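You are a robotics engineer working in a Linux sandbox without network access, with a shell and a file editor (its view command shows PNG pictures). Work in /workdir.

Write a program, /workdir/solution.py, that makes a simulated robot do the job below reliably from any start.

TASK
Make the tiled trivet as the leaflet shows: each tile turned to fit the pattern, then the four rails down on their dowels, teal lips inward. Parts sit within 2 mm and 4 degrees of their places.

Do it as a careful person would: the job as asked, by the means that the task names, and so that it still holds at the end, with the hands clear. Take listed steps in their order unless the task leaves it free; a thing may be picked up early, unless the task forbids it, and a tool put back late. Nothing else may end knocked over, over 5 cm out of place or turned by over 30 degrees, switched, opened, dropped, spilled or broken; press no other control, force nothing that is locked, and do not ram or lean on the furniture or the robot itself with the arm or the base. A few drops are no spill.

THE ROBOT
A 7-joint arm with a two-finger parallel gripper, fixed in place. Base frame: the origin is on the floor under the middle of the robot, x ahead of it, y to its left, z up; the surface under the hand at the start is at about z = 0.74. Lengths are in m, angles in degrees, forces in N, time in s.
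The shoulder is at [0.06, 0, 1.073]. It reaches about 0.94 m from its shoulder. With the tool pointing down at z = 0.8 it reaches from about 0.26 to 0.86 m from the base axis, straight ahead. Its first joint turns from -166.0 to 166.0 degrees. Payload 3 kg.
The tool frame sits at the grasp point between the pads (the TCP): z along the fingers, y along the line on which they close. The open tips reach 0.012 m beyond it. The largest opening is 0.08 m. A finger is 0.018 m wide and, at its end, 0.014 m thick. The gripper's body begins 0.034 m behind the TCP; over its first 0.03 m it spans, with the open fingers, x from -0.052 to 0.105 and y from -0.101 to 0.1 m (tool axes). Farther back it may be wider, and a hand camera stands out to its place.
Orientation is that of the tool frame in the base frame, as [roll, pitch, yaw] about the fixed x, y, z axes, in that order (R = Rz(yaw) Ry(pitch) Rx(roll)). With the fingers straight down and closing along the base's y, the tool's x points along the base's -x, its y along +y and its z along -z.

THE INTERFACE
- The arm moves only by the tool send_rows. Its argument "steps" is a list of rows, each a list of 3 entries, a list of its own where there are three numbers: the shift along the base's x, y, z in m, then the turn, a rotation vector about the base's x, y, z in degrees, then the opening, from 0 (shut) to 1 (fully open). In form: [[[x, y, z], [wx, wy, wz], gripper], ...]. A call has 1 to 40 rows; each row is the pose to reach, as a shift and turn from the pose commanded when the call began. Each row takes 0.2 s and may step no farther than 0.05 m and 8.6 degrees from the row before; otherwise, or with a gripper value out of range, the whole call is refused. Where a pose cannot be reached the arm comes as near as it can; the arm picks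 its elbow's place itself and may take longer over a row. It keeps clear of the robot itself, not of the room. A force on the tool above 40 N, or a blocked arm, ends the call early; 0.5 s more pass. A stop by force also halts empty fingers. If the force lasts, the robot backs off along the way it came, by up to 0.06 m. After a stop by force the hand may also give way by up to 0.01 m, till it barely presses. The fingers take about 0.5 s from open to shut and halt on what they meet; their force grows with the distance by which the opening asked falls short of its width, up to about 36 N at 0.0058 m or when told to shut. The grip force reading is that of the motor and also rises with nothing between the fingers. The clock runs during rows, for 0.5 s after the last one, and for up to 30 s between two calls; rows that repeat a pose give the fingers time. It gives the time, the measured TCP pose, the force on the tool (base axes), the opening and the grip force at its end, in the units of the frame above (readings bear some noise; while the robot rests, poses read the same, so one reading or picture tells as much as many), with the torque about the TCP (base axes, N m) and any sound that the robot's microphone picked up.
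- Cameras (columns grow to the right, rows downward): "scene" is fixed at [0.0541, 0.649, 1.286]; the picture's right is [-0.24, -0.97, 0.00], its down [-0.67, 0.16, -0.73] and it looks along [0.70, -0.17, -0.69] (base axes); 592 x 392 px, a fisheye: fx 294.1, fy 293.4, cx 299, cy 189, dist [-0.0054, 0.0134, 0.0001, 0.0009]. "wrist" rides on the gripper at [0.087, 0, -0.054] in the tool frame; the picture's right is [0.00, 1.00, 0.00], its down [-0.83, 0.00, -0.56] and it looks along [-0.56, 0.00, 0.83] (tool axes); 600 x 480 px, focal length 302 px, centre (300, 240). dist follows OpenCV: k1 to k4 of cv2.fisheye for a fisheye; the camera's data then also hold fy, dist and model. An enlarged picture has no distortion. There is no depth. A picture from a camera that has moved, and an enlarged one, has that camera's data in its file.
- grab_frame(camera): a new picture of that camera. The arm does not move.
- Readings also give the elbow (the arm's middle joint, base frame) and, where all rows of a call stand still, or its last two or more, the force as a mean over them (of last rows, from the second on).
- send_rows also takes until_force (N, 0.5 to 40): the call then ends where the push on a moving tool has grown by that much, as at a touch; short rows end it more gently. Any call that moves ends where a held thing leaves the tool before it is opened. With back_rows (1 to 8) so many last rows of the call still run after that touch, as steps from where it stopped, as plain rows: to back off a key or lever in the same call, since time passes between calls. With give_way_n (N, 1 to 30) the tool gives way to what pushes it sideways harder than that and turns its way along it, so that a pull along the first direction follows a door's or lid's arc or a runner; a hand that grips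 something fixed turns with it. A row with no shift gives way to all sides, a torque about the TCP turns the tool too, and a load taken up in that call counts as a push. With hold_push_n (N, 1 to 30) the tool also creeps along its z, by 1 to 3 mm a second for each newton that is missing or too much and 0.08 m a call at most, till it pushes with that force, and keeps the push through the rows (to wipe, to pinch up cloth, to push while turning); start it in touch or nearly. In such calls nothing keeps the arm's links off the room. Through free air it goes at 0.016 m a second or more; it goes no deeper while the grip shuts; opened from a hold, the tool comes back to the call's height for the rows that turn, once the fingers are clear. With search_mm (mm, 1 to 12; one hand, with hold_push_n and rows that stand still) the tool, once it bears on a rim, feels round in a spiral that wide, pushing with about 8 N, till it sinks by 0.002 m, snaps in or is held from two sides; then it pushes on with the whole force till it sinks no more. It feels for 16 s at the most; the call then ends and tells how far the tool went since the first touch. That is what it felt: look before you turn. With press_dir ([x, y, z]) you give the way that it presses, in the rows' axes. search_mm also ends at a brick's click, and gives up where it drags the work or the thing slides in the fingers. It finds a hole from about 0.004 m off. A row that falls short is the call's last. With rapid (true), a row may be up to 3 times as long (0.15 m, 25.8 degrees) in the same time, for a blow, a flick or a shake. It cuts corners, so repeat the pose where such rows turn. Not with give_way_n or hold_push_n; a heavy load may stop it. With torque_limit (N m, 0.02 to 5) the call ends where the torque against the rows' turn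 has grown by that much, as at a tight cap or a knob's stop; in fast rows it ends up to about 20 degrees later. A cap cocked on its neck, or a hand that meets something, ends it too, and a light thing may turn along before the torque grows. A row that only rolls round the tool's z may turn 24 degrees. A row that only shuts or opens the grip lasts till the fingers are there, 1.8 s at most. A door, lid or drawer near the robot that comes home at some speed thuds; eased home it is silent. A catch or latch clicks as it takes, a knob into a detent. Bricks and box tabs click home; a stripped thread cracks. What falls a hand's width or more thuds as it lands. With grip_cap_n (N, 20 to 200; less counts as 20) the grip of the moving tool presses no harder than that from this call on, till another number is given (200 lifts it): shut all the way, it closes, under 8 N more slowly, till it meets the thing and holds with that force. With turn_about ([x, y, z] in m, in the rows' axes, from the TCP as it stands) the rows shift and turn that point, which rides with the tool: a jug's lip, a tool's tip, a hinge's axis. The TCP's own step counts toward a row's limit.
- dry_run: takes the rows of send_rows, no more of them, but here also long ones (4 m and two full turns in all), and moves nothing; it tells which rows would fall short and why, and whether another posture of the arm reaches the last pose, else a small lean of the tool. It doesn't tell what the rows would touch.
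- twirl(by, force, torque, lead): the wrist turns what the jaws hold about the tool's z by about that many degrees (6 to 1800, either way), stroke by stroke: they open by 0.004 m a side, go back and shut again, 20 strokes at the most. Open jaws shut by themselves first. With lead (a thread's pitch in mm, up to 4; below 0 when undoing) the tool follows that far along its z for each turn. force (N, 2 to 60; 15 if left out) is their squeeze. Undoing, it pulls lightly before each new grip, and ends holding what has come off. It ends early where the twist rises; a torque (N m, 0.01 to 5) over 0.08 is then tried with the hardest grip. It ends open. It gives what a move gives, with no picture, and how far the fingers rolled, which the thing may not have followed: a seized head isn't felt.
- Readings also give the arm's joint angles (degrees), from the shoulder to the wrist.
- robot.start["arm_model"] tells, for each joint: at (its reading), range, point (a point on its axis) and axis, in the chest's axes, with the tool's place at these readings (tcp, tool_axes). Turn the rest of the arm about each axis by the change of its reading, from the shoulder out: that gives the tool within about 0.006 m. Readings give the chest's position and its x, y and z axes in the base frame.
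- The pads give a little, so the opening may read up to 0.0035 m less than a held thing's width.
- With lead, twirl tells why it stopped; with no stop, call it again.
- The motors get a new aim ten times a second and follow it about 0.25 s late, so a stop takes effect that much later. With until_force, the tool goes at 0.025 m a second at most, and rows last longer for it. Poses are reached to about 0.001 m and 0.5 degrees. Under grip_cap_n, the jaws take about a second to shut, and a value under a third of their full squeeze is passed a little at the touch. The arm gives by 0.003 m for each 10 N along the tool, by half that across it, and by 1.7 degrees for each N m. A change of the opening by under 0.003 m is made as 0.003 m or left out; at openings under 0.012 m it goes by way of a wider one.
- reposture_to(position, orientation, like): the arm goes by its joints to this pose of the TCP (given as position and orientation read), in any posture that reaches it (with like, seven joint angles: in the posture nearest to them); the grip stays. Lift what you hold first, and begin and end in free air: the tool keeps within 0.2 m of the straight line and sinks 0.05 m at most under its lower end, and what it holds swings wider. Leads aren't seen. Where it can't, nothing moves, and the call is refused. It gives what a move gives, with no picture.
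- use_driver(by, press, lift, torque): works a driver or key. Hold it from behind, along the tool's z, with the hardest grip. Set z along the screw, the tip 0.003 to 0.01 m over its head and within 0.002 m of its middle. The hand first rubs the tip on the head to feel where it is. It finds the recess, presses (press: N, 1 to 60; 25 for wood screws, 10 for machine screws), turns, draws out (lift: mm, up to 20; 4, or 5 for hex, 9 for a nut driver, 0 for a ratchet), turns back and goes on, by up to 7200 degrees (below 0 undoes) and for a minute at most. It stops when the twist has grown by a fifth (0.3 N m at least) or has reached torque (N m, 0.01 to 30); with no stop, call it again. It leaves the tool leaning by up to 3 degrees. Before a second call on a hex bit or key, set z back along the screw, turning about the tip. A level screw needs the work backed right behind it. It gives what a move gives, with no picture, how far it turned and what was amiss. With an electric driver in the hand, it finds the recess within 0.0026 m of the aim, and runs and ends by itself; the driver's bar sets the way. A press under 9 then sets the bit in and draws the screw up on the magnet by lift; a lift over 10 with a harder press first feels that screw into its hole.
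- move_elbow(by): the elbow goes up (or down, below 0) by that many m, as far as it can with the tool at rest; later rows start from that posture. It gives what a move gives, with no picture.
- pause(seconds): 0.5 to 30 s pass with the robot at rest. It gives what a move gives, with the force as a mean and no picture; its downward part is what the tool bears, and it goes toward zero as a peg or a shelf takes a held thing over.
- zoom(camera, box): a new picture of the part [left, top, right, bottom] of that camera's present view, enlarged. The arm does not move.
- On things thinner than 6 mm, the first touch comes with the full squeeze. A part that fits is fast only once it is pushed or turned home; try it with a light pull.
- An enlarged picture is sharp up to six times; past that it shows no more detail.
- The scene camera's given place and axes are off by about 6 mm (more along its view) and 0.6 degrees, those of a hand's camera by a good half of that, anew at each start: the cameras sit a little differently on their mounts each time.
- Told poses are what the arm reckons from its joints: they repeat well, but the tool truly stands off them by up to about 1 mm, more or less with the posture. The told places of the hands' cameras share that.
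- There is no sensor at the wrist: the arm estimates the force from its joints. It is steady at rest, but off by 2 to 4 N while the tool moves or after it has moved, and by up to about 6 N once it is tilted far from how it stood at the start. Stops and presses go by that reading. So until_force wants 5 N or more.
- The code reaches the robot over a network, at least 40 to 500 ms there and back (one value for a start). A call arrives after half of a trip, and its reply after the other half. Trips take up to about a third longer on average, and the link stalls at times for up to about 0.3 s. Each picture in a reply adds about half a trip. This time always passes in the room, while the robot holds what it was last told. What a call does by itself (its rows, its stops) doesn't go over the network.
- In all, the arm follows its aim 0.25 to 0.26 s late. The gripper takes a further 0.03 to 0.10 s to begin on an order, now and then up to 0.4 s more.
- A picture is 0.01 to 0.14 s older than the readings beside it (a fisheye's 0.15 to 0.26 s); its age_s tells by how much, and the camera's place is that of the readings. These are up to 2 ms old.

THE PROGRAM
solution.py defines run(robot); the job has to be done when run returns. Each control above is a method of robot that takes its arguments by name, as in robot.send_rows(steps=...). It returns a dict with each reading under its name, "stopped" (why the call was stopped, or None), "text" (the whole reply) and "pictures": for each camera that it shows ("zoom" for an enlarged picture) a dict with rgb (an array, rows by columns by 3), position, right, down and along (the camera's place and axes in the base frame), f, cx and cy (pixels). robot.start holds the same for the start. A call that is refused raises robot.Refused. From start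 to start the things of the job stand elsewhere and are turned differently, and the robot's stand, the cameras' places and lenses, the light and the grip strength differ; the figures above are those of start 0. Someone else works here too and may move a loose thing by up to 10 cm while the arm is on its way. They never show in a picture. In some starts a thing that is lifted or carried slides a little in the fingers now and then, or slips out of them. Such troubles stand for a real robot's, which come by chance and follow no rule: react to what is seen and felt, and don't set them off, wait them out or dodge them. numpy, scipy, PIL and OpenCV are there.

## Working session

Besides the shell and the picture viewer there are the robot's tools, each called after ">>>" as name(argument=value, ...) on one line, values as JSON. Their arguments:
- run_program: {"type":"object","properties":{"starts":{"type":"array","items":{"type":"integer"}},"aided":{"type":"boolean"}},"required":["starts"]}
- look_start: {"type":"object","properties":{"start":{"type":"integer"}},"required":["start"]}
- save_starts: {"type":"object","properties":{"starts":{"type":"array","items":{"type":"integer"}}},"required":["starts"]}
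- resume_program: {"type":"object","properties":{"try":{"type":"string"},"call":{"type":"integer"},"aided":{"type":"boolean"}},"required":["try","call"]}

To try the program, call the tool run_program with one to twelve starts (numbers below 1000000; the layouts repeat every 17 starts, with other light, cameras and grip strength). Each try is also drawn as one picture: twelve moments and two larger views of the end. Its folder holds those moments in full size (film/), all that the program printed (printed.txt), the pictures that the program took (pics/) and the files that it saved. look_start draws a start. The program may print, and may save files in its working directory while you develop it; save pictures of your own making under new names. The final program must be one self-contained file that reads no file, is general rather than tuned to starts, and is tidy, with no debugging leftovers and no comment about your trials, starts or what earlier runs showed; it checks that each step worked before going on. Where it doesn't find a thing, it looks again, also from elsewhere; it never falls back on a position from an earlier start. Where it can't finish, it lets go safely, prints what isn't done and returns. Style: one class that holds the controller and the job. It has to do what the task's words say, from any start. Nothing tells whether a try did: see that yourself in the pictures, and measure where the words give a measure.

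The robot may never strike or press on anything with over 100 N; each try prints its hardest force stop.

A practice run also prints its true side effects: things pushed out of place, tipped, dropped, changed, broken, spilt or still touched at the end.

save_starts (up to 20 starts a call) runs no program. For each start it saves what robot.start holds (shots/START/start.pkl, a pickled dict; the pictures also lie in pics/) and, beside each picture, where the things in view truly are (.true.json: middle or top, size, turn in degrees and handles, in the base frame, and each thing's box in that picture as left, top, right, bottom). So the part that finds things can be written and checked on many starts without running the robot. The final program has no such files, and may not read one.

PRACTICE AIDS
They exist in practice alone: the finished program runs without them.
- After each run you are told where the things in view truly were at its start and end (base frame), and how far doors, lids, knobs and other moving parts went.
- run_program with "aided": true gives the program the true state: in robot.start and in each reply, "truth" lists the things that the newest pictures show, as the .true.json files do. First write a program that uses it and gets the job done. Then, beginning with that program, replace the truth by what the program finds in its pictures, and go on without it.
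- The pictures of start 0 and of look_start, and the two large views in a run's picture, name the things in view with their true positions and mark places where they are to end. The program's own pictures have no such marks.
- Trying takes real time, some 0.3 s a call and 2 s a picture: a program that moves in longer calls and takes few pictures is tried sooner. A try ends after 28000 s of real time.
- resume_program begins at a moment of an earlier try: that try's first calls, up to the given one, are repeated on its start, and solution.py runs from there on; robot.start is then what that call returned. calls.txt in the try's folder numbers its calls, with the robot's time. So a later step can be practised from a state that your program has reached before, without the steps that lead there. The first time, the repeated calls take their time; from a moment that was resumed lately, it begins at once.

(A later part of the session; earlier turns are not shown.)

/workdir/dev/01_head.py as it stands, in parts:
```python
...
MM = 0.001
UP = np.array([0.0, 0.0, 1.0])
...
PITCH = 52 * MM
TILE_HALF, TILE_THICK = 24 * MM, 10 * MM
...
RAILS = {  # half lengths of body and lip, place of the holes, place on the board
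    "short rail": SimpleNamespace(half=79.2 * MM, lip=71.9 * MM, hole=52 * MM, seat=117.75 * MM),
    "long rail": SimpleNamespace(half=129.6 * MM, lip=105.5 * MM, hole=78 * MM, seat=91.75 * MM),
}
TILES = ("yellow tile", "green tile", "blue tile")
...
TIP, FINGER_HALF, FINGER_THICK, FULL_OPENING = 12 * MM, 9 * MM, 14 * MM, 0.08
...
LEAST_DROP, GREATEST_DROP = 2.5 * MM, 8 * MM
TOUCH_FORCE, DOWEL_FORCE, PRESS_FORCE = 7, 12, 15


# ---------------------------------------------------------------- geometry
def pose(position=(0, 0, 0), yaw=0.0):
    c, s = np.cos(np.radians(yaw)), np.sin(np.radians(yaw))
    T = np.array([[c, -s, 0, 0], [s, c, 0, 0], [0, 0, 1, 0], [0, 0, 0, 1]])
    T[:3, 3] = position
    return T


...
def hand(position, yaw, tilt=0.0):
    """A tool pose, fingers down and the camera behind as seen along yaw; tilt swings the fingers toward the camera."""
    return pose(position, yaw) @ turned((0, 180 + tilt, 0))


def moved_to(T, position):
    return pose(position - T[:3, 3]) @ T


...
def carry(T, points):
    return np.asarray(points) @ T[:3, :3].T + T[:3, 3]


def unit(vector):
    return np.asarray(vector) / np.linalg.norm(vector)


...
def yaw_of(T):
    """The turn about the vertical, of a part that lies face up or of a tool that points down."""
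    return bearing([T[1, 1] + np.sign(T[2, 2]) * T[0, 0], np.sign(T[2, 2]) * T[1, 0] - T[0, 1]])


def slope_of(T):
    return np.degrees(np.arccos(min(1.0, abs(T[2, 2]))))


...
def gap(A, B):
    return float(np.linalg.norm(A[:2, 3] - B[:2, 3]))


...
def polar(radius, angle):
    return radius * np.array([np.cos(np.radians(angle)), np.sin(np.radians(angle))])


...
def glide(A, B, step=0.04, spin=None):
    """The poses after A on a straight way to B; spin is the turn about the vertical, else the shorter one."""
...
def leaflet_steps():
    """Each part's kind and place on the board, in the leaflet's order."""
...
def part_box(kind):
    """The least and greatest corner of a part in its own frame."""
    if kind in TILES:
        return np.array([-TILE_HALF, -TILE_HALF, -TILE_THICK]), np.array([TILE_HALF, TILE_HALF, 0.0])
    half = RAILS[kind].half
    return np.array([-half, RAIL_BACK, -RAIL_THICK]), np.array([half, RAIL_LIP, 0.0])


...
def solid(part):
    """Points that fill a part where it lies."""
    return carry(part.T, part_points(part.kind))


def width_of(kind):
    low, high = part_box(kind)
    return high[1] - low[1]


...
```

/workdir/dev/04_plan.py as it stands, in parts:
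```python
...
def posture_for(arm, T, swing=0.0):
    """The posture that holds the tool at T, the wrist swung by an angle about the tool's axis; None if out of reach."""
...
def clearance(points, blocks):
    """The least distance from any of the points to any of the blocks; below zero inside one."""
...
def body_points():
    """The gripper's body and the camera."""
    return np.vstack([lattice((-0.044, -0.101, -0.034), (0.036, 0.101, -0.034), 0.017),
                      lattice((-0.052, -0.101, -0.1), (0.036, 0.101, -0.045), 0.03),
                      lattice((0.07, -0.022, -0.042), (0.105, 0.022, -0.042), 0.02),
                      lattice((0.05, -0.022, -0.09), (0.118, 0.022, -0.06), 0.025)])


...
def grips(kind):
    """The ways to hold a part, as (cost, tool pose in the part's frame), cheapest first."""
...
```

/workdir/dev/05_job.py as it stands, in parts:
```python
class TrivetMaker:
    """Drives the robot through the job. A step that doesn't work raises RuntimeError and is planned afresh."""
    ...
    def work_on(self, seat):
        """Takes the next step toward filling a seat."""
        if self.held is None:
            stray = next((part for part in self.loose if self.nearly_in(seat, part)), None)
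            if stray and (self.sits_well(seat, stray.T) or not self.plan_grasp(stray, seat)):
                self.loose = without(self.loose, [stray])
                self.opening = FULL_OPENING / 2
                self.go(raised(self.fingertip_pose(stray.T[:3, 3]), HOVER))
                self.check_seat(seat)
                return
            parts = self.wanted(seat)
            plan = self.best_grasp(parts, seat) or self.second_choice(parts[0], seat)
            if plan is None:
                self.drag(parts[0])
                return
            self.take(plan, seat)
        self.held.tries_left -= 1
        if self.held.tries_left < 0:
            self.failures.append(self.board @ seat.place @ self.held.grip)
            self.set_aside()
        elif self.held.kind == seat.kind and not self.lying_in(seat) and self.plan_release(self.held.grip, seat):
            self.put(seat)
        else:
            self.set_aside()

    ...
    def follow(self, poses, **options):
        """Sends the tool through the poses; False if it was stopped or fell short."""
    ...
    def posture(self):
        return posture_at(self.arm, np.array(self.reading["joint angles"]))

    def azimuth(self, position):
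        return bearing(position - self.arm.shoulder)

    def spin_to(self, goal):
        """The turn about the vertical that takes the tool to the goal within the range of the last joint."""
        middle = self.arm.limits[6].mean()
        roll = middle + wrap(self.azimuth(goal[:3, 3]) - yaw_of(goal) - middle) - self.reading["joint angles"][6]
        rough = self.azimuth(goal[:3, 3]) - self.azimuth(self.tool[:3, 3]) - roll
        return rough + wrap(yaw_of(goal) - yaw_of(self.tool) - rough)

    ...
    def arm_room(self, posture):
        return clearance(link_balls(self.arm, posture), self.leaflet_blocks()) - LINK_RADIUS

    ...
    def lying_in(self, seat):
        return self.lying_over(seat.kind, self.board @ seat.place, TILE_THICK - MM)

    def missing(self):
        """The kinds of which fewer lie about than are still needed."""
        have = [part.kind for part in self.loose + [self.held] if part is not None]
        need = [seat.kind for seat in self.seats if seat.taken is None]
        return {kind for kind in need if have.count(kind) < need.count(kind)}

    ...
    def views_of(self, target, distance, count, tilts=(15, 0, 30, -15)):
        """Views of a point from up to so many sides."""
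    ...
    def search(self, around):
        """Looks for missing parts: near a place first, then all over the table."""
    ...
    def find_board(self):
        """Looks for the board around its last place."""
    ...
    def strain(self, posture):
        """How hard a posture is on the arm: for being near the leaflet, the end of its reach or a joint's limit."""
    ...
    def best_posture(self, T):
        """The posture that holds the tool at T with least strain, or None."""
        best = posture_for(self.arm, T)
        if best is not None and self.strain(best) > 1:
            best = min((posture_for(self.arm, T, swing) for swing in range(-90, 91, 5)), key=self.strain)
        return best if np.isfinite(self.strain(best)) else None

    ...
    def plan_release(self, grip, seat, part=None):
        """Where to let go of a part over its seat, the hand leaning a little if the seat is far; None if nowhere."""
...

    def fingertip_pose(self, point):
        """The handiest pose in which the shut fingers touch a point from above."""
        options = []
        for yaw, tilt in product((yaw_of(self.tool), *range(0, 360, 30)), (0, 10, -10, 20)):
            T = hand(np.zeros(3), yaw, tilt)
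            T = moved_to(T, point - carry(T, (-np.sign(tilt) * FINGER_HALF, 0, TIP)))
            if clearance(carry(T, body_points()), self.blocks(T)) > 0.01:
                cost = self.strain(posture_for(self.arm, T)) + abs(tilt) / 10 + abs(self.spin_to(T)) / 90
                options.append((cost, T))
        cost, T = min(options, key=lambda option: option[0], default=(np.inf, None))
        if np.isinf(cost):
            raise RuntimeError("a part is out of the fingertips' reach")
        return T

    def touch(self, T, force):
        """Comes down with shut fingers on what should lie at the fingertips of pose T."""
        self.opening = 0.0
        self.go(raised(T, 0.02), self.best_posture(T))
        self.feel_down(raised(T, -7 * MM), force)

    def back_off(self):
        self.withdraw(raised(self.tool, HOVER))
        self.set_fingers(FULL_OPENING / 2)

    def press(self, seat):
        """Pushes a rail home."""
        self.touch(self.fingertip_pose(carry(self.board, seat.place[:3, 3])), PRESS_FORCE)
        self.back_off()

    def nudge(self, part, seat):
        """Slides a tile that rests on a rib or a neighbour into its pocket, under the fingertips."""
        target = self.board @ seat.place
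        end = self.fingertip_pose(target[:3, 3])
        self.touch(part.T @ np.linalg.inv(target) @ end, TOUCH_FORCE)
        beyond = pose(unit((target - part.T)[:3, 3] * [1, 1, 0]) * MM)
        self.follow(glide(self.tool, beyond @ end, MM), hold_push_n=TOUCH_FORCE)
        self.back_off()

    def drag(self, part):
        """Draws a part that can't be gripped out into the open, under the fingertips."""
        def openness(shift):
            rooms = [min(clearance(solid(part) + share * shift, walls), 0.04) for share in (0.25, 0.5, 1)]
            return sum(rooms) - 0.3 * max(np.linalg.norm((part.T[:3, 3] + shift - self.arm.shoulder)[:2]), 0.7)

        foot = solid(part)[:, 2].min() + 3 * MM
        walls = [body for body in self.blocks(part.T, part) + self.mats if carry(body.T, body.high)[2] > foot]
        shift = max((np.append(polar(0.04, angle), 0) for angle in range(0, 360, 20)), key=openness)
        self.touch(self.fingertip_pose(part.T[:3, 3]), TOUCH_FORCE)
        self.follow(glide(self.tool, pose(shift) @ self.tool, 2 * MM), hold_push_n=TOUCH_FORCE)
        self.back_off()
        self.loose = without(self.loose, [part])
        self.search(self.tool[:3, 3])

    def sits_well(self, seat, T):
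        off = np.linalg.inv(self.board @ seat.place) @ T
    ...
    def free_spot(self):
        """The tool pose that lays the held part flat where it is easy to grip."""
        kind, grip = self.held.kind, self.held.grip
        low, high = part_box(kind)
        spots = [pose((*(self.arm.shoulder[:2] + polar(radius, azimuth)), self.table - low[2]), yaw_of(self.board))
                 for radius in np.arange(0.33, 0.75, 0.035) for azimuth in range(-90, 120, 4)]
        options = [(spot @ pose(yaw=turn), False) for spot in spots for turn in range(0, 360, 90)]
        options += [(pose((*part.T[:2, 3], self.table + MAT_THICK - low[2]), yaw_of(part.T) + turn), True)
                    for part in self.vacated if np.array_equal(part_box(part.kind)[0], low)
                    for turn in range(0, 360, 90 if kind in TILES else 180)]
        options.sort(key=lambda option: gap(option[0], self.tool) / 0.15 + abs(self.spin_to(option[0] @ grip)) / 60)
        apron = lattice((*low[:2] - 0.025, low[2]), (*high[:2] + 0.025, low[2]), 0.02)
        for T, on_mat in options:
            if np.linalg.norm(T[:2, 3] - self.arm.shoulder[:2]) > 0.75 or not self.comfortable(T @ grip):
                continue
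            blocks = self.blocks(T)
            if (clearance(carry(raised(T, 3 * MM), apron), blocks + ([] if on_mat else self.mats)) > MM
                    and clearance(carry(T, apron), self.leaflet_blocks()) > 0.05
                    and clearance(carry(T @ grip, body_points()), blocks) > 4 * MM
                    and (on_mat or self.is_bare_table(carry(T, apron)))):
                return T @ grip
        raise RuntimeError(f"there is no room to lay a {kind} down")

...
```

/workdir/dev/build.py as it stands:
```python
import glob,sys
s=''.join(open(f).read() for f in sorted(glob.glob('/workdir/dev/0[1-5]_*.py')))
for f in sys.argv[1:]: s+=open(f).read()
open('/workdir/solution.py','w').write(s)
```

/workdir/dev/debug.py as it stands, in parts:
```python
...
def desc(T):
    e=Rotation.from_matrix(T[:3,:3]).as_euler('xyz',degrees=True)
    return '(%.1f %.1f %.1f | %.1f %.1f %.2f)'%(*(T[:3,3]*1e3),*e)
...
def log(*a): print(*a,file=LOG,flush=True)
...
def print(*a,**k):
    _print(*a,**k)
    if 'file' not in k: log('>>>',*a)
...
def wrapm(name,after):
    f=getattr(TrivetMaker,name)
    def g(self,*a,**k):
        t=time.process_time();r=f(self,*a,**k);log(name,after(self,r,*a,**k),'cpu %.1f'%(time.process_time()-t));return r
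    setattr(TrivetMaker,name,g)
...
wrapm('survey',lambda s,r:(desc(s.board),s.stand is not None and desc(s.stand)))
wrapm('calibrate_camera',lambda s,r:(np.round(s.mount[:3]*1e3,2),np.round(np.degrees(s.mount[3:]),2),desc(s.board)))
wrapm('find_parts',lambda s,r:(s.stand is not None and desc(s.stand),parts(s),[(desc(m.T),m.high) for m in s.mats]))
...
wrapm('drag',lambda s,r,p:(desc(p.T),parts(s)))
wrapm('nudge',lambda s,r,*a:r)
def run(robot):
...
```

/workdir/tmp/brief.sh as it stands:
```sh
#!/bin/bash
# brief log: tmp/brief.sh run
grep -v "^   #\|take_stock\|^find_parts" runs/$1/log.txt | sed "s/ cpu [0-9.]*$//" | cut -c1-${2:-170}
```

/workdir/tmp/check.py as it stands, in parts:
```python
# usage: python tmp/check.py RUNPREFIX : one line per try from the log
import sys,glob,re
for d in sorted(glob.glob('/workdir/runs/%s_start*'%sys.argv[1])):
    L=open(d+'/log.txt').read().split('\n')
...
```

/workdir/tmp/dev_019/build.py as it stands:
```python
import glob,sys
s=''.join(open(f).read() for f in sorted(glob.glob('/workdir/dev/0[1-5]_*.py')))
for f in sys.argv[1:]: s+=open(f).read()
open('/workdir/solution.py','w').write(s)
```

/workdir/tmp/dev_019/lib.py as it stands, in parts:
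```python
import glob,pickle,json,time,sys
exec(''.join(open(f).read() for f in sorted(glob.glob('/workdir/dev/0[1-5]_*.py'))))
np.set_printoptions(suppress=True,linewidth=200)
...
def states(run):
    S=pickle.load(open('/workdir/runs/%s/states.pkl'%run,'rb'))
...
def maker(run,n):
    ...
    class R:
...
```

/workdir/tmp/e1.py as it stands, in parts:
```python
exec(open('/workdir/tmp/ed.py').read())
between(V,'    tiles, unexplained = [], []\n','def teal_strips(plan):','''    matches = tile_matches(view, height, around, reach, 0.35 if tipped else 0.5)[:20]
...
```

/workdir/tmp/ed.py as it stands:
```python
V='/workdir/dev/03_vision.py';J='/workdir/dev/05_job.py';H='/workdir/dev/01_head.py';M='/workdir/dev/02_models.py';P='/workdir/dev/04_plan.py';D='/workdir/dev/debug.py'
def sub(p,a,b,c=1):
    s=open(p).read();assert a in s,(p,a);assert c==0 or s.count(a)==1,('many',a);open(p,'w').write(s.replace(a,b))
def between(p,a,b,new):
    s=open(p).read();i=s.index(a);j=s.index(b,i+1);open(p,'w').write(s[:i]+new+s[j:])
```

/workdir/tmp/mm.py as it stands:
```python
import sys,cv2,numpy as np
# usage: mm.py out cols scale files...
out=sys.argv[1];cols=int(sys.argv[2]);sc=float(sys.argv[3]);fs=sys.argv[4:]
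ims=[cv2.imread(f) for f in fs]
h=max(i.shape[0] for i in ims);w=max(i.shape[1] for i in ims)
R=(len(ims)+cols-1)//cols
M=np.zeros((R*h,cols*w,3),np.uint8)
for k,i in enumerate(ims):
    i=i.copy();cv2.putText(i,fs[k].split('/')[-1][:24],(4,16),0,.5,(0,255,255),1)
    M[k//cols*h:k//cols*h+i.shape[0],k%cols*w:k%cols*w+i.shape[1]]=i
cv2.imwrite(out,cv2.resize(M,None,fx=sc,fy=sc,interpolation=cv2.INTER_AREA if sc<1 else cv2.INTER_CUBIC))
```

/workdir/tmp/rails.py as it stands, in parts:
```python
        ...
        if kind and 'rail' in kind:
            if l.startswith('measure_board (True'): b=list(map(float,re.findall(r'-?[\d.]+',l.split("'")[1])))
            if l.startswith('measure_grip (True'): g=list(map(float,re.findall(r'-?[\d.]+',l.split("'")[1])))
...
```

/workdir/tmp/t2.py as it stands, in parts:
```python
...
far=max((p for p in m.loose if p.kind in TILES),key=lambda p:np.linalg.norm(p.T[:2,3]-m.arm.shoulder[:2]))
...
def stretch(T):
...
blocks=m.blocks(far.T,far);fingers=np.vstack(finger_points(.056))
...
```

```bash
cd /workdir && cat > tmp/t3.py <<'E'
exec(open('tmp/t2.py').read().split('rows=[]')[0])
az=m.azimuth(far.T[:3,3]);print('az',az,'stand',desc(m.stand))
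for back in (0,0.008,0.014):
  for dy in (-30,0,30):
    for tilt in (20,25,30,35,40,45):
        pt=far.T[:3,3]-back*np.append(polar(1,az),0)
        T=hand(np.zeros(3),az+180+dy,tilt);T=moved_to(T,pt-carry(T,(-FINGER_HALF,0,TIP)))
        p=m.best_posture(T);p0=posture_for(m.arm,T)
        if p0: print(back,dy,tilt,stretch(T).round(4),clearance(carry(T,body_points()),m.blocks(T)).round(4),'room0 %.3f'%m.arm_room(p0),p and (m.arm_room(p).round(3),round(m.strain(p),1),round(p.swivel),p.joints.round()))
E
python tmp/t3.py
```

```text
(870.7 332.2 756.9) rp -12.6 3.1 yaw -119.39 0.7404999999999999 [('(681.3 322.3 740.5) rp 0.0 0.0 yaw 45.45', array([0.15415049, 0.11487453, 0.009     ])), ('(237.8 766.7 740.5) rp 0.0 0.0 yaw 35.15', array([0.14232857, 0.10502855, 0.009     ]))]
az 22.279541036441163 stand (611.4 155.1 740.5) rp 0.0 0.0 yaw 45.45
0 -30 40 0.7123 0.0125 room0 -0.036 None
0 -30 45 0.7072 0.0063 room0 -0.030 None
0 0 35 0.7094 0.0151 room0 -0.012 None
0 0 40 0.7035 0.0102 room0 -0.008 None
0 0 45 0.6998 0.0052 room0 -0.011 None
0 30 40 0.7123 0.0124 room0 -0.034 None
0 30 45 0.7072 0.0063 room0 -0.036 None
0.008 -30 35 0.711 0.016 room0 -0.024 None
0.008 -30 40 0.7046 0.0113 room0 -0.019 None
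0.008 -30 45 0.6995 0.0063 room0 -0.017 (np.float64(0.005), np.float64(7.7), 1, array([  23.,   77.,   -1.,   49.,  -58.,   25., -101.]))
0.008 0 30 0.7098 0.0198 room0 -0.004 None
0.008 0 35 0.7017 0.0151 room0 0.005 (np.float64(0.005), np.float64(6.7), 0, array([  22.,   76.,   -0.,   52.,    0.,   16., -180.]))
0.008 0 40 0.6958 0.0102 room0 0.006 (np.float64(0.006), np.float64(6.5), -3, array([  20.,   76.,    3.,   56.,   -8.,    8., -175.]))
0.008 0 45 0.6922 0.0052 room0 0.001 None
0.008 30 35 0.711 0.0154 room0 -0.019 None
0.008 30 40 0.7046 0.0105 room0 -0.020 None
0.008 30 45 0.6995 0.0059 room0 -0.025 (np.float64(0.005), np.float64(8.0), -1, array([ 22.,  77.,   1.,  49.,  58.,  25., 101.]))
0.014 -30 30 0.713 0.0196 room0 -0.020 None
0.014 -30 35 0.7051 0.0148 room0 -0.011 (np.float64(0.006), np.float64(8.1), -1, array([  23.,   77.,    1.,   47.,  -38.,   30., -121.]))
0.014 -30 40 0.6988 0.01 room0 -0.009 (np.float64(0.011), np.float64(5.0), 3, array([  24.,   75.,   -3.,   51.,  -45.,   25., -111.]))
0.014 -30 45 0.6938 0.0054 room0 -0.008 (np.float64(0.012), np.float64(5.0), -10, array([ 17.,  76.,  10.,  52., -73.,  28., -96.]))
0.014 0 25 0.714 0.0243 room0 -0.008 None
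0.014 0 30 0.7039 0.0198 room0 0.009 (np.float64(0.009), np.float64(5.8), 0, array([  22.,   76.,   -0.,   51.,    0.,   23., -180.]))
0.014 0 35 0.6959 0.0151 room0 0.015 (np.float64(0.015), np.float64(4.0), 0, array([  22.,   74.,   -0.,   56.,    0.,   14., -180.]))
0.014 0 40 0.6901 0.0102 room0 0.014 (np.float64(0.014), np.float64(4.2), 0, array([  22.,   74.,   -0.,   60.,    0.,    6., -180.]))
0.014 0 45 0.6865 0.0052 room0 0.009 (np.float64(0.009), np.float64(5.7), 1, array([  23.,   75.,   -1.,   62.,    6.,   -1., -185.]))
0.014 30 30 0.713 0.0189 room0 -0.012 None
0.014 30 35 0.7051 0.014 room0 -0.008 None
0.014 30 40 0.6988 0.0091 room0 -0.012 None
0.014 30 45 0.6938 0.0042 room0 -0.018 (np.float64(0.016), np.float64(4.2), -8, array([ 18.,  75.,   8.,  53.,  52.,  21., 101.]))
```

```bash
cd /workdir && cat > tmp/e.py <<'E'
exec(open('tmp/ed.py').read())
between(J,"    def fingertip_pose(self, point):","    def touch(self",'''    def fingertip_pose(self, *points):
        """The handiest pose in which the shut fingers touch a point from above, the first one if they can."""
        yaws = yaw_of(self.tool), *(self.azimuth(points[0]) + np.arange(0, 360, 30))
        limit, best = np.inf, None
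        for point, tilt, yaw in product(points, (0, 10, -10, 20, 30, 35, 40), yaws):
            T = hand(np.zeros(3), yaw, tilt)
            T = moved_to(T, point - carry(T, (-np.sign(tilt) * FINGER_HALF, 0, TIP)))
            cost = abs(tilt) / 10 + abs(self.spin_to(T)) / 90 + np.linalg.norm(point - points[0]) / (7 * MM)
            if cost < limit and clearance(carry(T, body_points()), self.blocks(T)) > 8 * MM:
                cost += self.strain(self.best_posture(T))
                limit, best = (cost, T) if cost < limit else (limit, best)
        if best is None:
            raise RuntimeError("a part is out of the fingertips' reach")
        return best

''')
sub(J,"""    def back_off(self):
""","""    def slide_to(self, goal, step):
        self.follow(glide(self.tool, goal, step), hold_push_n=TOUCH_FORCE, press_dir=(-UP).tolist())

    def back_off(self):
""")
sub(J,"self.follow(glide(self.tool, beyond @ end, MM), hold_push_n=TOUCH_FORCE)","self.slide_to(beyond @ end, MM)")
between(J,"    def drag(self, part):","        self.back_off()\n        self.loose = without",'''    def drag(self, part):
        """Draws a part that can't be gripped out into the open or within reach, under the fingertips."""
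        def merit(shift):
            rooms = [min(clearance(solid(part) + share * shift, walls), 0.04) for share in (0.25, 0.5, 1)]
            radius = np.linalg.norm((part.T[:3, 3] + shift - self.arm.shoulder)[:2])
            return sum(rooms) - 0.3 * max(radius, 0.7) - 3 * max(radius, 0.82)

        underside = part.T[2, 3] + part_box(part.kind)[0][2]
        walls = [body for body in self.blocks(part.T, part) + self.mats
                 if carry(body.T, body.high)[2] > underside + 5 * MM]
        shift = max((np.append(polar(0.04, angle), 0) for angle in range(0, 360, 20)), key=merit)
        inward = unit(carry(np.linalg.inv(part.T), self.arm.shoulder) * [1, 1, 0])
        points = carry(part.T, np.outer((0, 0.15, 0.3), inward * width_of(part.kind)))
        self.touch(self.fingertip_pose(*points), TOUCH_FORCE)
        self.slide_to(pose(shift) @ self.tool, 2 * MM)
''')
E
python tmp/e.py; sed -n '/def fingertip_pose/,/def sits_well/p' dev/05_job.py
```

```text
    def fingertip_pose(self, *points):
        """The handiest pose in which the shut fingers touch a point from above, the first one if they can."""
        yaws = yaw_of(self.tool), *(self.azimuth(points[0]) + np.arange(0, 360, 30))
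        limit, best = np.inf, None
        for point, tilt, yaw in product(points, (0, 10, -10, 20, 30, 35, 40), yaws):
            T = hand(np.zeros(3), yaw, tilt)
            T = moved_to(T, point - carry(T, (-np.sign(tilt) * FINGER_HALF, 0, TIP)))
            cost = abs(tilt) / 10 + abs(self.spin_to(T)) / 90 + np.linalg.norm(point - points[0]) / (7 * MM)
            if cost < limit and clearance(carry(T, body_points()), self.blocks(T)) > 8 * MM:
                cost += self.strain(self.best_posture(T))
                limit, best = (cost, T) if cost < limit else (limit, best)
        if best is None:
            raise RuntimeError("a part is out of the fingertips' reach")
        return best

    def touch(self, T, force):
        """Comes down with shut fingers on what should lie at the fingertips of pose T."""
        self.opening = 0.0
        self.go(raised(T, 0.02), self.best_posture(T))
        self.feel_down(raised(T, -7 * MM), force)

    def slide_to(self, goal, step):
        self.follow(glide(self.tool, goal, step), hold_push_n=TOUCH_FORCE, press_dir=(-UP).tolist())

    def back_off(self):
        self.withdraw(raised(self.tool, HOVER))
        self.set_fingers(FULL_OPENING / 2)

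    def press(self, seat):
        """Pushes a rail home."""
        self.touch(self.fingertip_pose(carry(self.board, seat.place[:3, 3])), PRESS_FORCE)
        self.back_off()

    def nudge(self, part, seat):
        """Slides a tile that rests on a rib or a neighbour into its pocket, under the fingertips."""
        target = self.board @ seat.place
        end = self.fingertip_pose(target[:3, 3])
        self.touch(part.T @ np.linalg.inv(target) @ end, TOUCH_FORCE)
        beyond = pose(unit((target - part.T)[:3, 3] * [1, 1, 0]) * MM)
        self.slide_to(beyond @ end, MM)
        self.back_off()

    def drag(self, part):
        """Draws a part that can't be gripped out into the open or within reach, under the fingertips."""
        def merit(shift):
            rooms = [min(clearance(solid(part) + share * shift, walls), 0.04) for share in (0.25, 0.5, 1)]
            radius = np.linalg.norm((part.T[:3, 3] + shift - self.arm.shoulder)[:2])
            return sum(rooms) - 0.3 * max(radius, 0.7) - 3 * max(radius, 0.82)

        underside = part.T[2, 3] + part_box(part.kind)[0][2]
        walls = [body for body in self.blocks(part.T, part) + self.mats
                 if carry(body.T, body.high)[2] > underside + 5 * MM]
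        shift = max((np.append(polar(0.04, angle), 0) for angle in range(0, 360, 20)), key=merit)
        inward = unit(carry(np.linalg.inv(part.T), self.arm.shoulder) * [1, 1, 0])
        points = carry(part.T, np.outer((0, 0.15, 0.3), inward * width_of(part.kind)))
        self.touch(self.fingertip_pose(*points), TOUCH_FORCE)
        self.slide_to(pose(shift) @ self.tool, 2 * MM)
        self.back_off()
        self.loose = without(self.loose, [part])
        self.search(self.tool[:3, 3])

    def sits_well(self, seat, T):
```

```bash
cd /workdir && cat > tmp/e.py <<'E'
exec(open('tmp/ed.py').read())
sub(J,"""        underside = part.T[2, 3] + part_box(part.kind)[0][2]
        walls = [body for body in self.blocks(part.T, part) + self.mats
                 if carry(body.T, body.high)[2] > underside + 5 * MM]
""","""        foot = solid(part)[:, 2].min() + 3 * MM
        mats = self.mats if slope_of(part.T) < 5 else []  # a part that leans on a mat slides up onto it
        walls = [body for body in self.blocks(part.T, part) + mats if carry(body.T, body.high)[2] > foot]
""")
E
python tmp/e.py; cat > tmp/t3.py <<'E'
exec(open('tmp/t2.py').read().split('rows=[]')[0])
def touch(T,f): p=m.best_posture(T);print('touch',desc(T),yaw_of(T),slope_of(T),p.joints.round(),m.arm_room(p));m.tool=T
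m.touch=touch;m.slide_to=lambda g,s:print('shift',(g-m.tool)[:3,3].round(3));m.back_off=lambda:None;m.search=lambda p:None
t=time.time();m.drag(far);print(time.time()-t)
E
python tmp/t3.py; python dev/build.py dev/debug.py
```

```text
(870.7 332.2 756.9) rp -12.6 3.1 yaw -119.39 0.7404999999999999 [('(681.3 322.3 740.5) rp 0.0 0.0 yaw 45.45', array([0.15415049, 0.11487453, 0.009     ])), ('(237.8 766.7 740.5) rp 0.0 0.0 yaw 35.15', array([0.14232857, 0.10502855, 0.009     ]))]
touch (857.7 327.7 773.4) rp 180.0 -35.0 yaw 22.28 -157.72045896355885 35.0 [  22.   74.   -0.   57.    0.   14. -180.] 0.016855447628621754
shift [-0.04  0.    0.  ]
1.0377304553985596
```

>>> run_program(starts=[1018])

```text
start 1018: the program ran to its end; ended at 1562 s after 676 calls; force stops 0; side effects: none; picture: runs/032_start1018/film.png
truly, at the start (base frame, m): blue tile middle [0.689, 0.149, 0.752], turned -12.0 degrees; green tile middle [0.71, 0.349, 0.754], turned 45.0 degrees; green tile middle [0.667, 0.404, 0.754], turned -36.0 degrees; blue tile middle [0.6, 0.349, 0.754], turned -136.0 degrees; green tile middle [0.871, 0.332, 0.752], turned -29.0 degrees; yellow tile middle [0.71, 0.239, 0.754], turned 43.0 degrees; yellow tile middle [0.765, 0.294, 0.754], turned 133.0 degrees; green tile middle [0.765, 0.404, 0.754], turned 43.0 degrees; blue tile middle [0.655, 0.294, 0.754], turned 138.0 degrees; green tile middle [0.544, 0.294, 0.754], turned 133.0 degrees; green tile middle [0.71, 0.46, 0.754], turned -132.0 degrees; blue tile middle [0.6, 0.239, 0.754], turned -133.0 degrees; long rail middle [0.407, 0.712, 0.754], turned -141.0 degrees; long rail middle [0.241, 0.763, 0.756], turned -135.0 degrees; short rail middle [0.284, 0.72, 0.756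], turned -135.0 degrees; short rail middle [0.183, 0.821, 0.756], turned 34.0 degrees
truly, at the end (base frame, m): blue tile middle [0.636, 0.568, 0.765], turned 135.0 degrees; green tile middle [0.489, 0.642, 0.765], turned -135.0 degrees; green tile middle [0.6, 0.532, 0.765], turned 45.0 degrees; blue tile middle [0.563, 0.495, 0.765], turned 45.0 degrees; green tile middle [0.563, 0.643, 0.765], turned 135.0 degrees; yellow tile middle [0.563, 0.569, 0.765], turned 45.0 degrees; yellow tile middle [0.527, 0.605, 0.765], turned -135.0 degrees; green tile middle [0.6, 0.606, 0.765], turned 135.0 degrees; blue tile middle [0.452, 0.605, 0.765], turned -45.0 degrees; green tile middle [0.526, 0.532, 0.765], turned -46.0 degrees; green tile middle [0.489, 0.569, 0.765], turned -45.0 degrees; blue tile middle [0.526, 0.679, 0.765], turned -135.0 degrees; long rail middle [0.248, 0.504, 0.747], turned -135.0 degrees; long rail middle [0.482, 0.525, 0.767], turned -45.0 degrees; short rail middle [0.464, 0.668, 0.767], turned -135.0 degrees; short rail middle [0.626, 0.506, 0.767], turned 45.0 degrees
yellow tile: in place
yellow tile: in place
green tile: in place
green tile: in place
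green tile: in place
green tile: in place
green tile: in place
green tile: in place
blue tile: in place
blue tile: in place
blue tile: in place
blue tile: in place
short rail: in place
short rail: in place
long rail: in place
Stopped: a long rail could not be put in its place. Not in place: long rail
```

```bash
cd /workdir; bash tmp/brief.sh 032_start1018 200 | grep -v "boardfit\|ROOM" | awk '/>>> short rail: in place/{c++} c>=2' | head -70
```

```text
>>> short rail: in place
best_grasp ('long rail', '(238.5 764.8 766.0 | 0.0 0.0 -135.03)', 'grip', '(0.0 3.4 7.3 | y180 s0)', 'cost 0.4 q [77. 69. -0. 52.  0. 59. 32.]')
take ('(237.7 765.8 763.7 | 0.0 0.0 -134.89)', 'grip', '(0.0 3.6 7.6 | -179.9 0.1 -0.41)')
measure_grip (True, '(0.1 3.7 11.0 | -179.7 0.2 0.03)')
measure_board (True, '(543.3 587.9 760.1 | 0.0 0.0 135.10)')
measure_grip (True, '(-0.0 3.7 10.9 | -179.6 0.2 0.04)')
measure_board (True, '(543.3 587.8 760.2 | 0.0 0.0 135.10)')
release at (-0.1 -0.1 3.3 | -0.1 -0.1 0.07)
press None
measure_board (True, '(543.4 587.8 760.0 | 0.0 0.0 135.09)')
sits_well (np.True_, '(-0.0 -0.1 0.1 | 1.2 -0.2 0.01)')
sits_well (np.True_, '(-0.0 -0.1 0.1 | 1.2 -0.2 0.01)')
>>> long rail: in place
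best_grasp ('long rail', '(405.1 713.5 761.7 | -17.8 -2.0 -140.88)', 'grip', '(0.0 3.4 7.3 | y-0 s4)', 'cost 18.6 q [  53.   70.   15.   55.    0.   53. -161.]')
go_by_joints ('(408.7 709.4 805.6 | y-141 s14)', array([  53.,   70.,   15.,   55.,    0.,   53., -161.]), np.float64(0.02))
take ('(404.6 713.5 762.1 | -17.7 -1.9 -140.83)', 'grip', '(0.1 3.8 7.3 | 175.8 -0.3 -179.99)')
free_spot (247.4 504.8 762.2 | y-135 s4)
measure_grip (True, '(0.9 2.6 7.1 | 176.3 -0.2 -179.99)')
free_spot (246.0 505.1 762.0 | y-135 s4)
release at (76.8 215.7 -14.3 | -0.1 0.1 90.00)
best_grasp ('long rail', '(244.8 507.5 755.7 | -0.1 0.1 -134.91)', 'grip', '(0.0 3.4 7.3 | y-0 s0)', 'cost 10.0 q [  70.   32.    0.  128.    0.   21. -155.]')
take ('(244.4 507.0 755.0 | 0.0 0.0 -134.80)', 'grip', '(0.0 3.0 7.2 | 180.0 0.1 179.90)')
free_spot (246.9 505.4 762.1 | y-135 s0)
measure_grip (True, '(0.5 3.3 9.4 | -179.5 0.2 -179.93)')
free_spot (246.8 504.9 764.3 | y-135 s0)
release at (76.5 215.3 -14.7 | -0.0 0.4 89.94)
best_grasp ('long rail', '(245.2 507.5 755.3 | -0.0 0.4 -134.97)', 'grip', '(0.0 3.4 7.3 | y-0 s0)', 'cost 10.0 q [  70.   32.   -0.  128.    0.   20. -155.]')
take ('(244.9 508.1 754.8 | 0.0 0.0 -134.92)', 'grip', '(0.6 4.1 7.2 | 180.0 -0.2 -179.98)')
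free_spot (247.3 504.3 762.1 | y-135 s0)
measure_grip (True, '(0.4 3.2 7.3 | 179.9 -0.2 -179.91)')
free_spot (246.8 505.0 762.2 | y-135 s0)
release at (76.0 216.0 -14.9 | 0.4 0.1 89.92)
best_grasp ('long rail', '(245.1 506.7 755.2 | 0.4 0.1 -134.99)', 'grip', '(0.0 3.4 7.3 | y-0 s0)', 'cost 10.0 q [  70.   32.   -1.  127.    0.   21. -155.]')
take ('(245.1 506.9 754.9 | 0.0 0.0 -134.82)', 'grip', '(0.2 3.6 7.1 | -180.0 -0.1 179.92)')
free_spot (247.2 504.9 762.0 | y-135 s0)
measure_grip (True, '(0.2 3.2 7.4 | 180.0 -0.1 -179.99)')
free_spot (247.0 505.1 762.3 | y-135 s0)
release at (76.8 215.6 -14.2 | -0.0 0.0 89.99)
best_grasp ('long rail', '(244.8 507.5 755.9 | -0.0 0.0 -134.91)', 'grip', '(0.0 3.4 7.3 | y-0 s0)', 'cost 10.0 q [  70.   32.    0.  127.    0.   21. -155.]')
take ('(244.6 507.5 754.9 | 0.0 0.0 -134.84)', 'grip', '(0.2 3.9 7.3 | -179.8 0.0 179.94)')
free_spot (247.4 504.7 762.2 | y-135 s0)
measure_grip (True, '(0.3 3.2 7.4 | -179.9 0.0 -179.96)')
free_spot (246.9 505.0 762.3 | y-135 s0)
release at (76.5 215.6 -14.8 | -0.0 0.0 89.96)
best_grasp ('long rail', '(245.0 507.3 755.2 | -0.0 0.0 -134.94)', 'grip', '(0.0 3.4 7.3 | y-0 s0)', 'cost 10.0 q [  70.   32.    0.  127.    0.   21. -155.]')
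take ('(244.4 507.3 754.8 | 0.0 0.0 -134.89)', 'grip', '(0.4 3.2 7.6 | 179.6 -0.1 179.99)')
free_spot (246.8 505.0 762.5 | y-135 s0)
measure_grip (True, '(0.6 3.2 7.8 | 179.6 -0.1 -179.98)')
free_spot (246.6 504.9 762.7 | y-135 s0)
release at (77.0 215.3 -14.9 | -0.0 0.0 89.98)
best_grasp ('long rail', '(244.9 507.9 755.1 | -0.0 0.0 -134.92)', 'grip', '(0.0 3.4 7.3 | y-0 s0)', 'cost 10.0 q [  70.   32.    0.  127.    0.   21. -155.]')
take ('(244.3 507.6 754.7 | 0.0 0.0 -134.86)', 'grip', '(-0.1 3.2 6.6 | 179.6 -0.1 179.96)')
free_spot (247.1 505.4 761.5 | y-135 s0)
measure_grip (True, '(0.2 3.1 6.6 | 179.4 -0.1 -179.96)')
free_spot (246.9 505.2 761.5 | y-135 s1)
release at (76.6 215.9 -14.1 | -0.2 0.0 89.96)
best_grasp ('long rail', '(244.7 507.2 755.9 | -0.2 0.0 -134.94)', 'grip', '(0.0 3.4 7.3 | y-0 s0)', 'cost 10.0 q [  69.   32.    0.  128.    0.   21. -155.]')
take ('(244.4 507.2 755.0 | 0.0 0.0 -134.86)', 'grip', '(-0.2 3.8 7.4 | -179.8 -0.2 179.96)')
free_spot (247.6 505.0 762.3 | y-135 s0)
measure_grip (True, '(-0.1 3.2 7.9 | 180.0 -0.2 180.00)')
free_spot (247.1 505.3 762.8 | y-135 s0)
release at (76.7 215.7 -15.2 | 0.3 0.0 89.91)
best_grasp ('long rail', '(244.9 507.4 754.9 | 0.3 0.0 -135.00)', 'grip', '(0.0 3.4 7.3 | y-0 s0)', 'cost 10.0 q [  70.   32.   -1.  127.    0.   21. -155.]')
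take ('(244.5 508.0 755.0 | 0.0 0.0 -134.89)', 'grip', '(0.3 2.9 7.6 | -179.8 -0.1 -179.61)')
free_spot (246.6 505.2 762.5 | y-135 s0)
measure_grip (True, '(0.1 3.2 8.0 | 179.8 -0.0 -179.61)')
free_spot (247.0 505.2 762.9 | y-135 s0)
release at (77.1 216.0 -15.5 | -0.3 -0.0 90.02)
best_grasp ('long rail', '(244.4 507.4 754.6 | -0.3 -0.0 -134.89)', 'grip', '(0.0 3.4 7.3 | y-0 s0)', 'cost 10.0 q [  69.   32.    0.  127.    0.   21. -156.]')
take ('(243.9 507.4 754.8 | 0.0 0.0 -134.82)', 'grip', '(0.4 3.9 7.2 | 180.0 0.0 179.92)')
```

```bash
cd /workdir && grep -n -B22 -A3 "^drag" runs/032_start1018/log.txt | cut -c1-230 | head -60; python tmp/check.py 032
```

```text
307-   #155 grab_frame
308-take_stock (9, 1) cpu 0.6
309-   #156 t335 send_rows n25 d[17.5 33.7  7.8] w[-56.9   0.3 126.1] g0.68  -> [839.1 346.  865.9] q[  32   66   -9   50  -22   46 -115] F[-1.1, 1.6, 3.9] w0.0547  
310-   #157 grab_frame
311-take_stock (9, 1) cpu 0.9
312-best_grasp None cpu 0.2
313-best_grasp None cpu 0.0
314-second_choice False cpu 1.9
315-   #158 t340 reposture_to  -> [857.5 327.2 826.8] q[  21   66    2   63   -5   16 -177] F[-1.7, 1.1, 1.9] w0.0547  
316-   #159 t341 send_rows n3 d[  0.3   0.1 -33.4] w[0.1 0.2 0.2] g0.00  -> [858.1 327.4 793.7] q[  20   71    3   59   -5   15 -178] F[0.5, -1.9, 3.5] w0.0000  
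317-go_by_joints ('(857.8 327.3 793.4 | y-158 s35)', array([  22.,   74.,   -0.,   57.,    0.,   14., -180.]), np.float64(0.01381767685051857)) cpu 0.0
318-   #160 t345 send_rows n15 d[ -0.1  -0.  -27.2] w[-0.1 -0.1 -0.2] g0.00 {'until_force': 7} -> [858.2 328.  774.7] q[  20   74    3   56   -6   15 -177] F[-0.4, -1.2, 5.9] w0.0000 stopped in row 14: the force on the tool change
319-   ROOM arm 17 hand 184
320-   #161 t350 send_rows n22 d[-37.6 -13.7   0. ] w[0. 0. 0.] g0.00 {'hold_push_n': 7, 'press_dir': [-0.0, -0.0, -1.0]} -> [820.6 313.8 774.3] q[  21   65    2   75   -7    5 -175] F[1.0, 0.6, 4.5] w0.0000  
321-   #162 t351 send_rows n3 d[-0.  -0.3 37.8] w[-0.  -0.2 -0.3] g0.00  -> [820.  313.4 810.1] q[  20   60    2   78   -8    7 -174] F[-1.0, 0.1, 4.4] w0.0000  
322-   #163 t352 send_rows n1 d[0. 0. 0.] w[0 0 0] g0.50  -> [820.1 313.5 810.2] q[  20   60    2   78   -8    7 -174] F[-1.1, 0.1, 4.6] w0.0400  
323-   #164 t354 send_rows n7 d[-25.2 -10.4 159.6] w[-2.1  4.7  0.3] g0.00  -> [794.7 302.9 969.5] q[  18   38    5   89   -7   23 -176] F[-1.4, 0.7, 2.0] w0.0000  
324-   #165 grab_frame
325-   boardfit score 0.88 support 0.76 n 49 doubt 0.81
326-   boardfit score 0.93 support 0.87 n 95 doubt 0.66
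327-measure_board (True, '(542.3 587.3 760.5 | 0.0 0.0 135.36)') cpu 0.0
328-take_stock (9, 2) cpu 11.8
329:drag ('(870.9 332.0 756.7 | -12.2 1.9 -119.48)', 'sh(182.4 817.0 761.7 | 0.0 0.0 33.76) d5.52; lo(405.1 713.5 761.7 | -17.8 -2.0 -140.88) d0.54; lo(236.7 764.9 760.9 | 0.0 0.0 -135.29) d8.29; sh(277.8 724.4 763.0 | 0.0 0.0 -13
330-best_grasp ('green tile', '(835.7 318.4 758.7 | 0.6 -4.4 -119.20)', 'grip', '(7.0 0.0 7.3 | y-0 s40)', 'cost 15.5 q [26. 70. -9. 59. 58. 33. 99.]') cpu 3.5
331-   #166 t373 reposture_to  -> [810.7 294.  928.7] q[  20   44    2   83    9   26 -107] F[-1.0, 0.9, 4.0] w0.0000  
332-   #167 t375 reposture_to  -> [820.8 292.1 891.9] q[ 22  50  -2  78  24  29 -37] F[0.9, -2.1, 4.9] w0.0000  
032_start1018 nudges 2 joints 7 aside 64 room 17 16 maxoff 0.7  ['Stopped: a long rail could not be put in its place. Not in place: long rail']
```

```bash
cd /workdir && cat > tmp/t4.py <<'E'
import sys;sys.path.insert(0,'/workdir/dev')
from lib import *
import re,os
S=states('032_start1018');n=max(k for k in S if k<420);m,v=maker('032_start1018',n);m.held=None
seat=next(s for s in m.seats if s.taken is None);B=m.board.copy();u=np.append(unit((B[:3,3]-m.arm.shoulder)[:2]),0)
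print(seat.kind,desc(B))
for d in (0,.015,.02,.025,.03,.035,.04,.045,.05,.06):
    m.board=pose(-d*u)@B
    rs=[(c+r.cost,c,r) for c,g in grips(seat.kind)[:80] for r in [m.plan_release(g,seat)] if r]
    b=min(rs,key=lambda x:x[0],default=None)
    print(d,'r %.3f'%np.linalg.norm((m.board@seat.place)[:2,3]-m.arm.shoulder[:2]),b and 'cost %.1f grip %.1f slope %.1f drop %.1f stretch %.3f'%(b[0],b[1],slope_of(b[2].T),b[2].drop*1e3,b[2].posture.stretch))
seen={}
for f in sorted(glob.glob('runs/*/log.txt')):
    st=int(re.search(r'start(\d+)',f)[1])
    for l in open(f):
        if l.startswith('calibrate_camera'):
            x=list(map(float,re.findall(r'-?[\d.]+',l[l.index("'("):])));T=pose(np.array(x[:3])/1e3,x[5])
            seen[st%17]=max(np.linalg.norm((T@p)[:2,3]-[.06,0]) for k,p in leaflet_steps() if k in RAILS).round(3)
print(sorted(seen.items()))
E
python tmp/t4.py; grep -n "release at" runs/*start{4,21,55,72}/log.txt 2>/dev/null | tail -3
```

```text
long rail (543.4 587.8 760.0) rp 0.0 0.0 yaw 135.09
0 r 0.852 None
0.015 r 0.837 cost 16.3 grip 6.4 slope 10.0 drop 7.0 stretch 0.714
0.02 r 0.832 cost 14.4 grip 6.4 slope 10.0 drop 7.0 stretch 0.709
0.025 r 0.827 cost 12.7 grip 6.4 slope 10.0 drop 7.0 stretch 0.704
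0.03 r 0.822 cost 7.8 grip 0.4 slope 6.0 drop 5.0 stretch 0.711
0.035 r 0.817 cost 6.1 grip 0.4 slope 6.0 drop 5.0 stretch 0.706
0.04 r 0.812 cost 4.7 grip 0.0 slope 6.0 drop 5.0 stretch 0.703
0.045 r 0.807 cost 3.4 grip 0.4 slope 4.0 drop 3.5 stretch 0.704
0.05 r 0.802 cost 2.9 grip 0.4 slope 2.0 drop 2.5 stretch 0.706
0.06 r 0.792 cost 1.1 grip 0.4 slope 0.0 drop 2.5 stretch 0.704
[(0, np.float64(0.8)), (1, np.float64(0.732)), (2, np.float64(0.733)), (3, np.float64(0.736)), (4, np.float64(0.809)), (5, np.float64(0.732)), (6, np.float64(0.733)), (7, np.float64(0.732)), (8, np.float64(0.732)), (9, np.float64(0.8)), (10, np.float64(0.802)), (11, np.float64(0.732)), (12, np.float64(0.735)), (13, np.float64(0.737)), (14, np.float64(0.8)), (15, np.float64(0.852)), (16, np.float64(0.803))]
runs/026_start72/log.txt:617:release at (-0.0 -0.5 2.0 | 0.1 -0.3 0.08)
runs/026_start72/log.txt:657:release at (-0.0 -0.3 2.0 | -0.2 0.1 0.14)
runs/026_start72/log.txt:696:release at (0.5 0.9 7.0 | -5.9 -0.1 0.15)
```

```bash
cd /workdir && cat > tmp/e.py <<'E'
exec(open('tmp/ed.py').read())
sub(H,"TOUCH_FORCE, DOWEL_FORCE, PRESS_FORCE = 7, 12, 15\n","TOUCH_FORCE, DOWEL_FORCE, PRESS_FORCE = 7, 12, 15\nRAIL_REACH = 0.81  # farther out, the hand would have to lean more than a rail can on its dowels\n")
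sub(J,"""        if self.held is None:
            stray = next(""","""        if self.held is None:
            if self.overreach() > 6 * MM:
                self.draw_board()
                return
            stray = next(""")
sub(J,"""    def spin_to(self, goal):""","""    def radius(self, position):
        return np.linalg.norm((position - self.arm.shoulder)[:2])

    def spin_to(self, goal):""")
sub(J,"""    def missing(self):""",'''    def overreach(self):
        """How much too far out the board lies for the rails that are still to go on it."""
        places = [carry(self.board, seat.place[:3, 3]) for seat in self.seats
                  if seat.kind in RAILS and seat.taken is None]
        return max(map(self.radius, places), default=0.0) - RAIL_REACH

    def missing(self):''')
sub(J,"""    def slide_to(self, goal, step):
        self.follow(glide(self.tool, goal, step), hold_push_n=TOUCH_FORCE, press_dir=(-UP).tolist())
""","""    def slide_to(self, goal, step, force=TOUCH_FORCE):
        self.follow(glide(self.tool, goal, step), hold_push_n=force, press_dir=(-UP).tolist())
""")
sub(J,"radius = np.linalg.norm((part.T[:3, 3] + shift - self.arm.shoulder)[:2])","radius = self.radius(part.T[:3, 3] + shift)")
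sub(J,"if np.linalg.norm(T[:2, 3] - self.arm.shoulder[:2]) > 0.75 or","if self.radius(T[:3, 3]) > 0.75 or")
sub(J,"""    def sits_well(self, seat, T):""",'''    def draw_board(self):
        """Draws the board within reach, with the fingertips in a pocket on its near side or on the tile in it."""
        too_far = self.overreach()
        inward = unit((self.arm.shoulder - self.board[:3, 3]) * [1, 1, 0])
        handle = pose(inward * PITCH) @ self.board
        pockets = [seat for seat in self.seats if seat.kind in TILES]
        pocket = min(pockets, key=lambda seat: gap(self.board @ seat.place, handle) + len(self.lying_in(seat)))
        point = carry(self.board, pocket.place[:3, 3] - TILE_THICK * UP * (pocket.taken is None))
        self.touch(self.fingertip_pose(point), TOUCH_FORCE)
        self.slide_to(pose(inward * too_far) @ self.tool, 2 * MM, PRESS_FORCE)
        self.back_off()
        if not self.find_board() or self.overreach() > too_far - 3 * MM:
            raise RuntimeError("the board doesn't come nearer")

    def sits_well(self, seat, T):''')
sub(D,"wrapm('nudge'","wrapm('draw_board',lambda s,r:(desc(s.board),s.overreach()))\nwrapm('nudge'")
E
python tmp/e.py; cat > tmp/drawonly.py <<'E'

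# ---- development only: draw the board, then stop
def complete(s,seats):
    for _ in range(3):
        if s.overreach()>6*MM: s.draw_board()
    for v in s.views_of(s.board[:3,3],0.36,1): pass
    raise RuntimeError('end of practice')
TrivetMaker.complete=complete
E
python dev/build.py dev/debug.py tmp/drawonly.py
```

```text
(no output)
```

>>> run_program(starts=[32])

```text
start 32: the program ran to its end; ended at 117 s after 44 calls; force stops 0; side effects: none; picture: runs/033_start32/film.png
truly, at the start (base frame, m): blue tile middle [0.689, 0.149, 0.752], turned -12.0 degrees; green tile middle [0.71, 0.349, 0.754], turned 45.0 degrees; green tile middle [0.667, 0.404, 0.754], turned -36.0 degrees; blue tile middle [0.6, 0.349, 0.754], turned -136.0 degrees; green tile middle [0.871, 0.332, 0.752], turned -29.0 degrees; yellow tile middle [0.71, 0.239, 0.754], turned 43.0 degrees; yellow tile middle [0.765, 0.294, 0.754], turned 133.0 degrees; green tile middle [0.765, 0.405, 0.754], turned 43.0 degrees; blue tile middle [0.655, 0.294, 0.754], turned 138.0 degrees; green tile middle [0.544, 0.294, 0.754], turned 133.0 degrees; green tile middle [0.71, 0.46, 0.754], turned -132.0 degrees; blue tile middle [0.6, 0.239, 0.754], turned -133.0 degrees; long rail middle [0.407, 0.712, 0.754], turned -141.0 degrees; long rail middle [0.241, 0.763, 0.756], turned -135.0 degrees; short rail middle [0.284, 0.72, 0.756], turned -135.0 degrees; short rail middle [0.182, 0.821, 0.756], turned 34.0 degrees
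truly, at the end (base frame, m): blue tile middle [0.689, 0.149, 0.752], turned -12.0 degrees; green tile middle [0.71, 0.349, 0.754], turned 45.0 degrees; green tile middle [0.667, 0.404, 0.754], turned -36.0 degrees; blue tile middle [0.6, 0.349, 0.754], turned -136.0 degrees; yellow tile middle [0.765, 0.294, 0.754], turned 133.0 degrees; green tile middle [0.765, 0.405, 0.754], turned 43.0 degrees; blue tile middle [0.655, 0.294, 0.754], turned 138.0 degrees; green tile middle [0.544, 0.294, 0.754], turned 133.0 degrees; green tile middle [0.71, 0.46, 0.754], turned -132.0 degrees; blue tile middle [0.6, 0.239, 0.754], turned -133.0 degrees; long rail middle [0.407, 0.712, 0.754], turned -141.0 degrees; long rail middle [0.241, 0.763, 0.756], turned -135.0 degrees; short rail middle [0.284, 0.72, 0.756], turned -135.0 degrees; trivet base middle [0.529, 0.56, 0.756], turned 131.0 degrees; tile board middle [0.682, 0.322, 0.744], turned 135.0 degrees; rail board middle [0.261, 0.743, 0.744], turned 135.0 degrees
Stopped: the board doesn't come nearer. Not in place: yellow tile, yellow tile, green tile, green tile, green tile, green tile, green tile, green tile, blue tile, blue tile, blue tile, blue tile, short rail, short rail, long rail, long rail
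```

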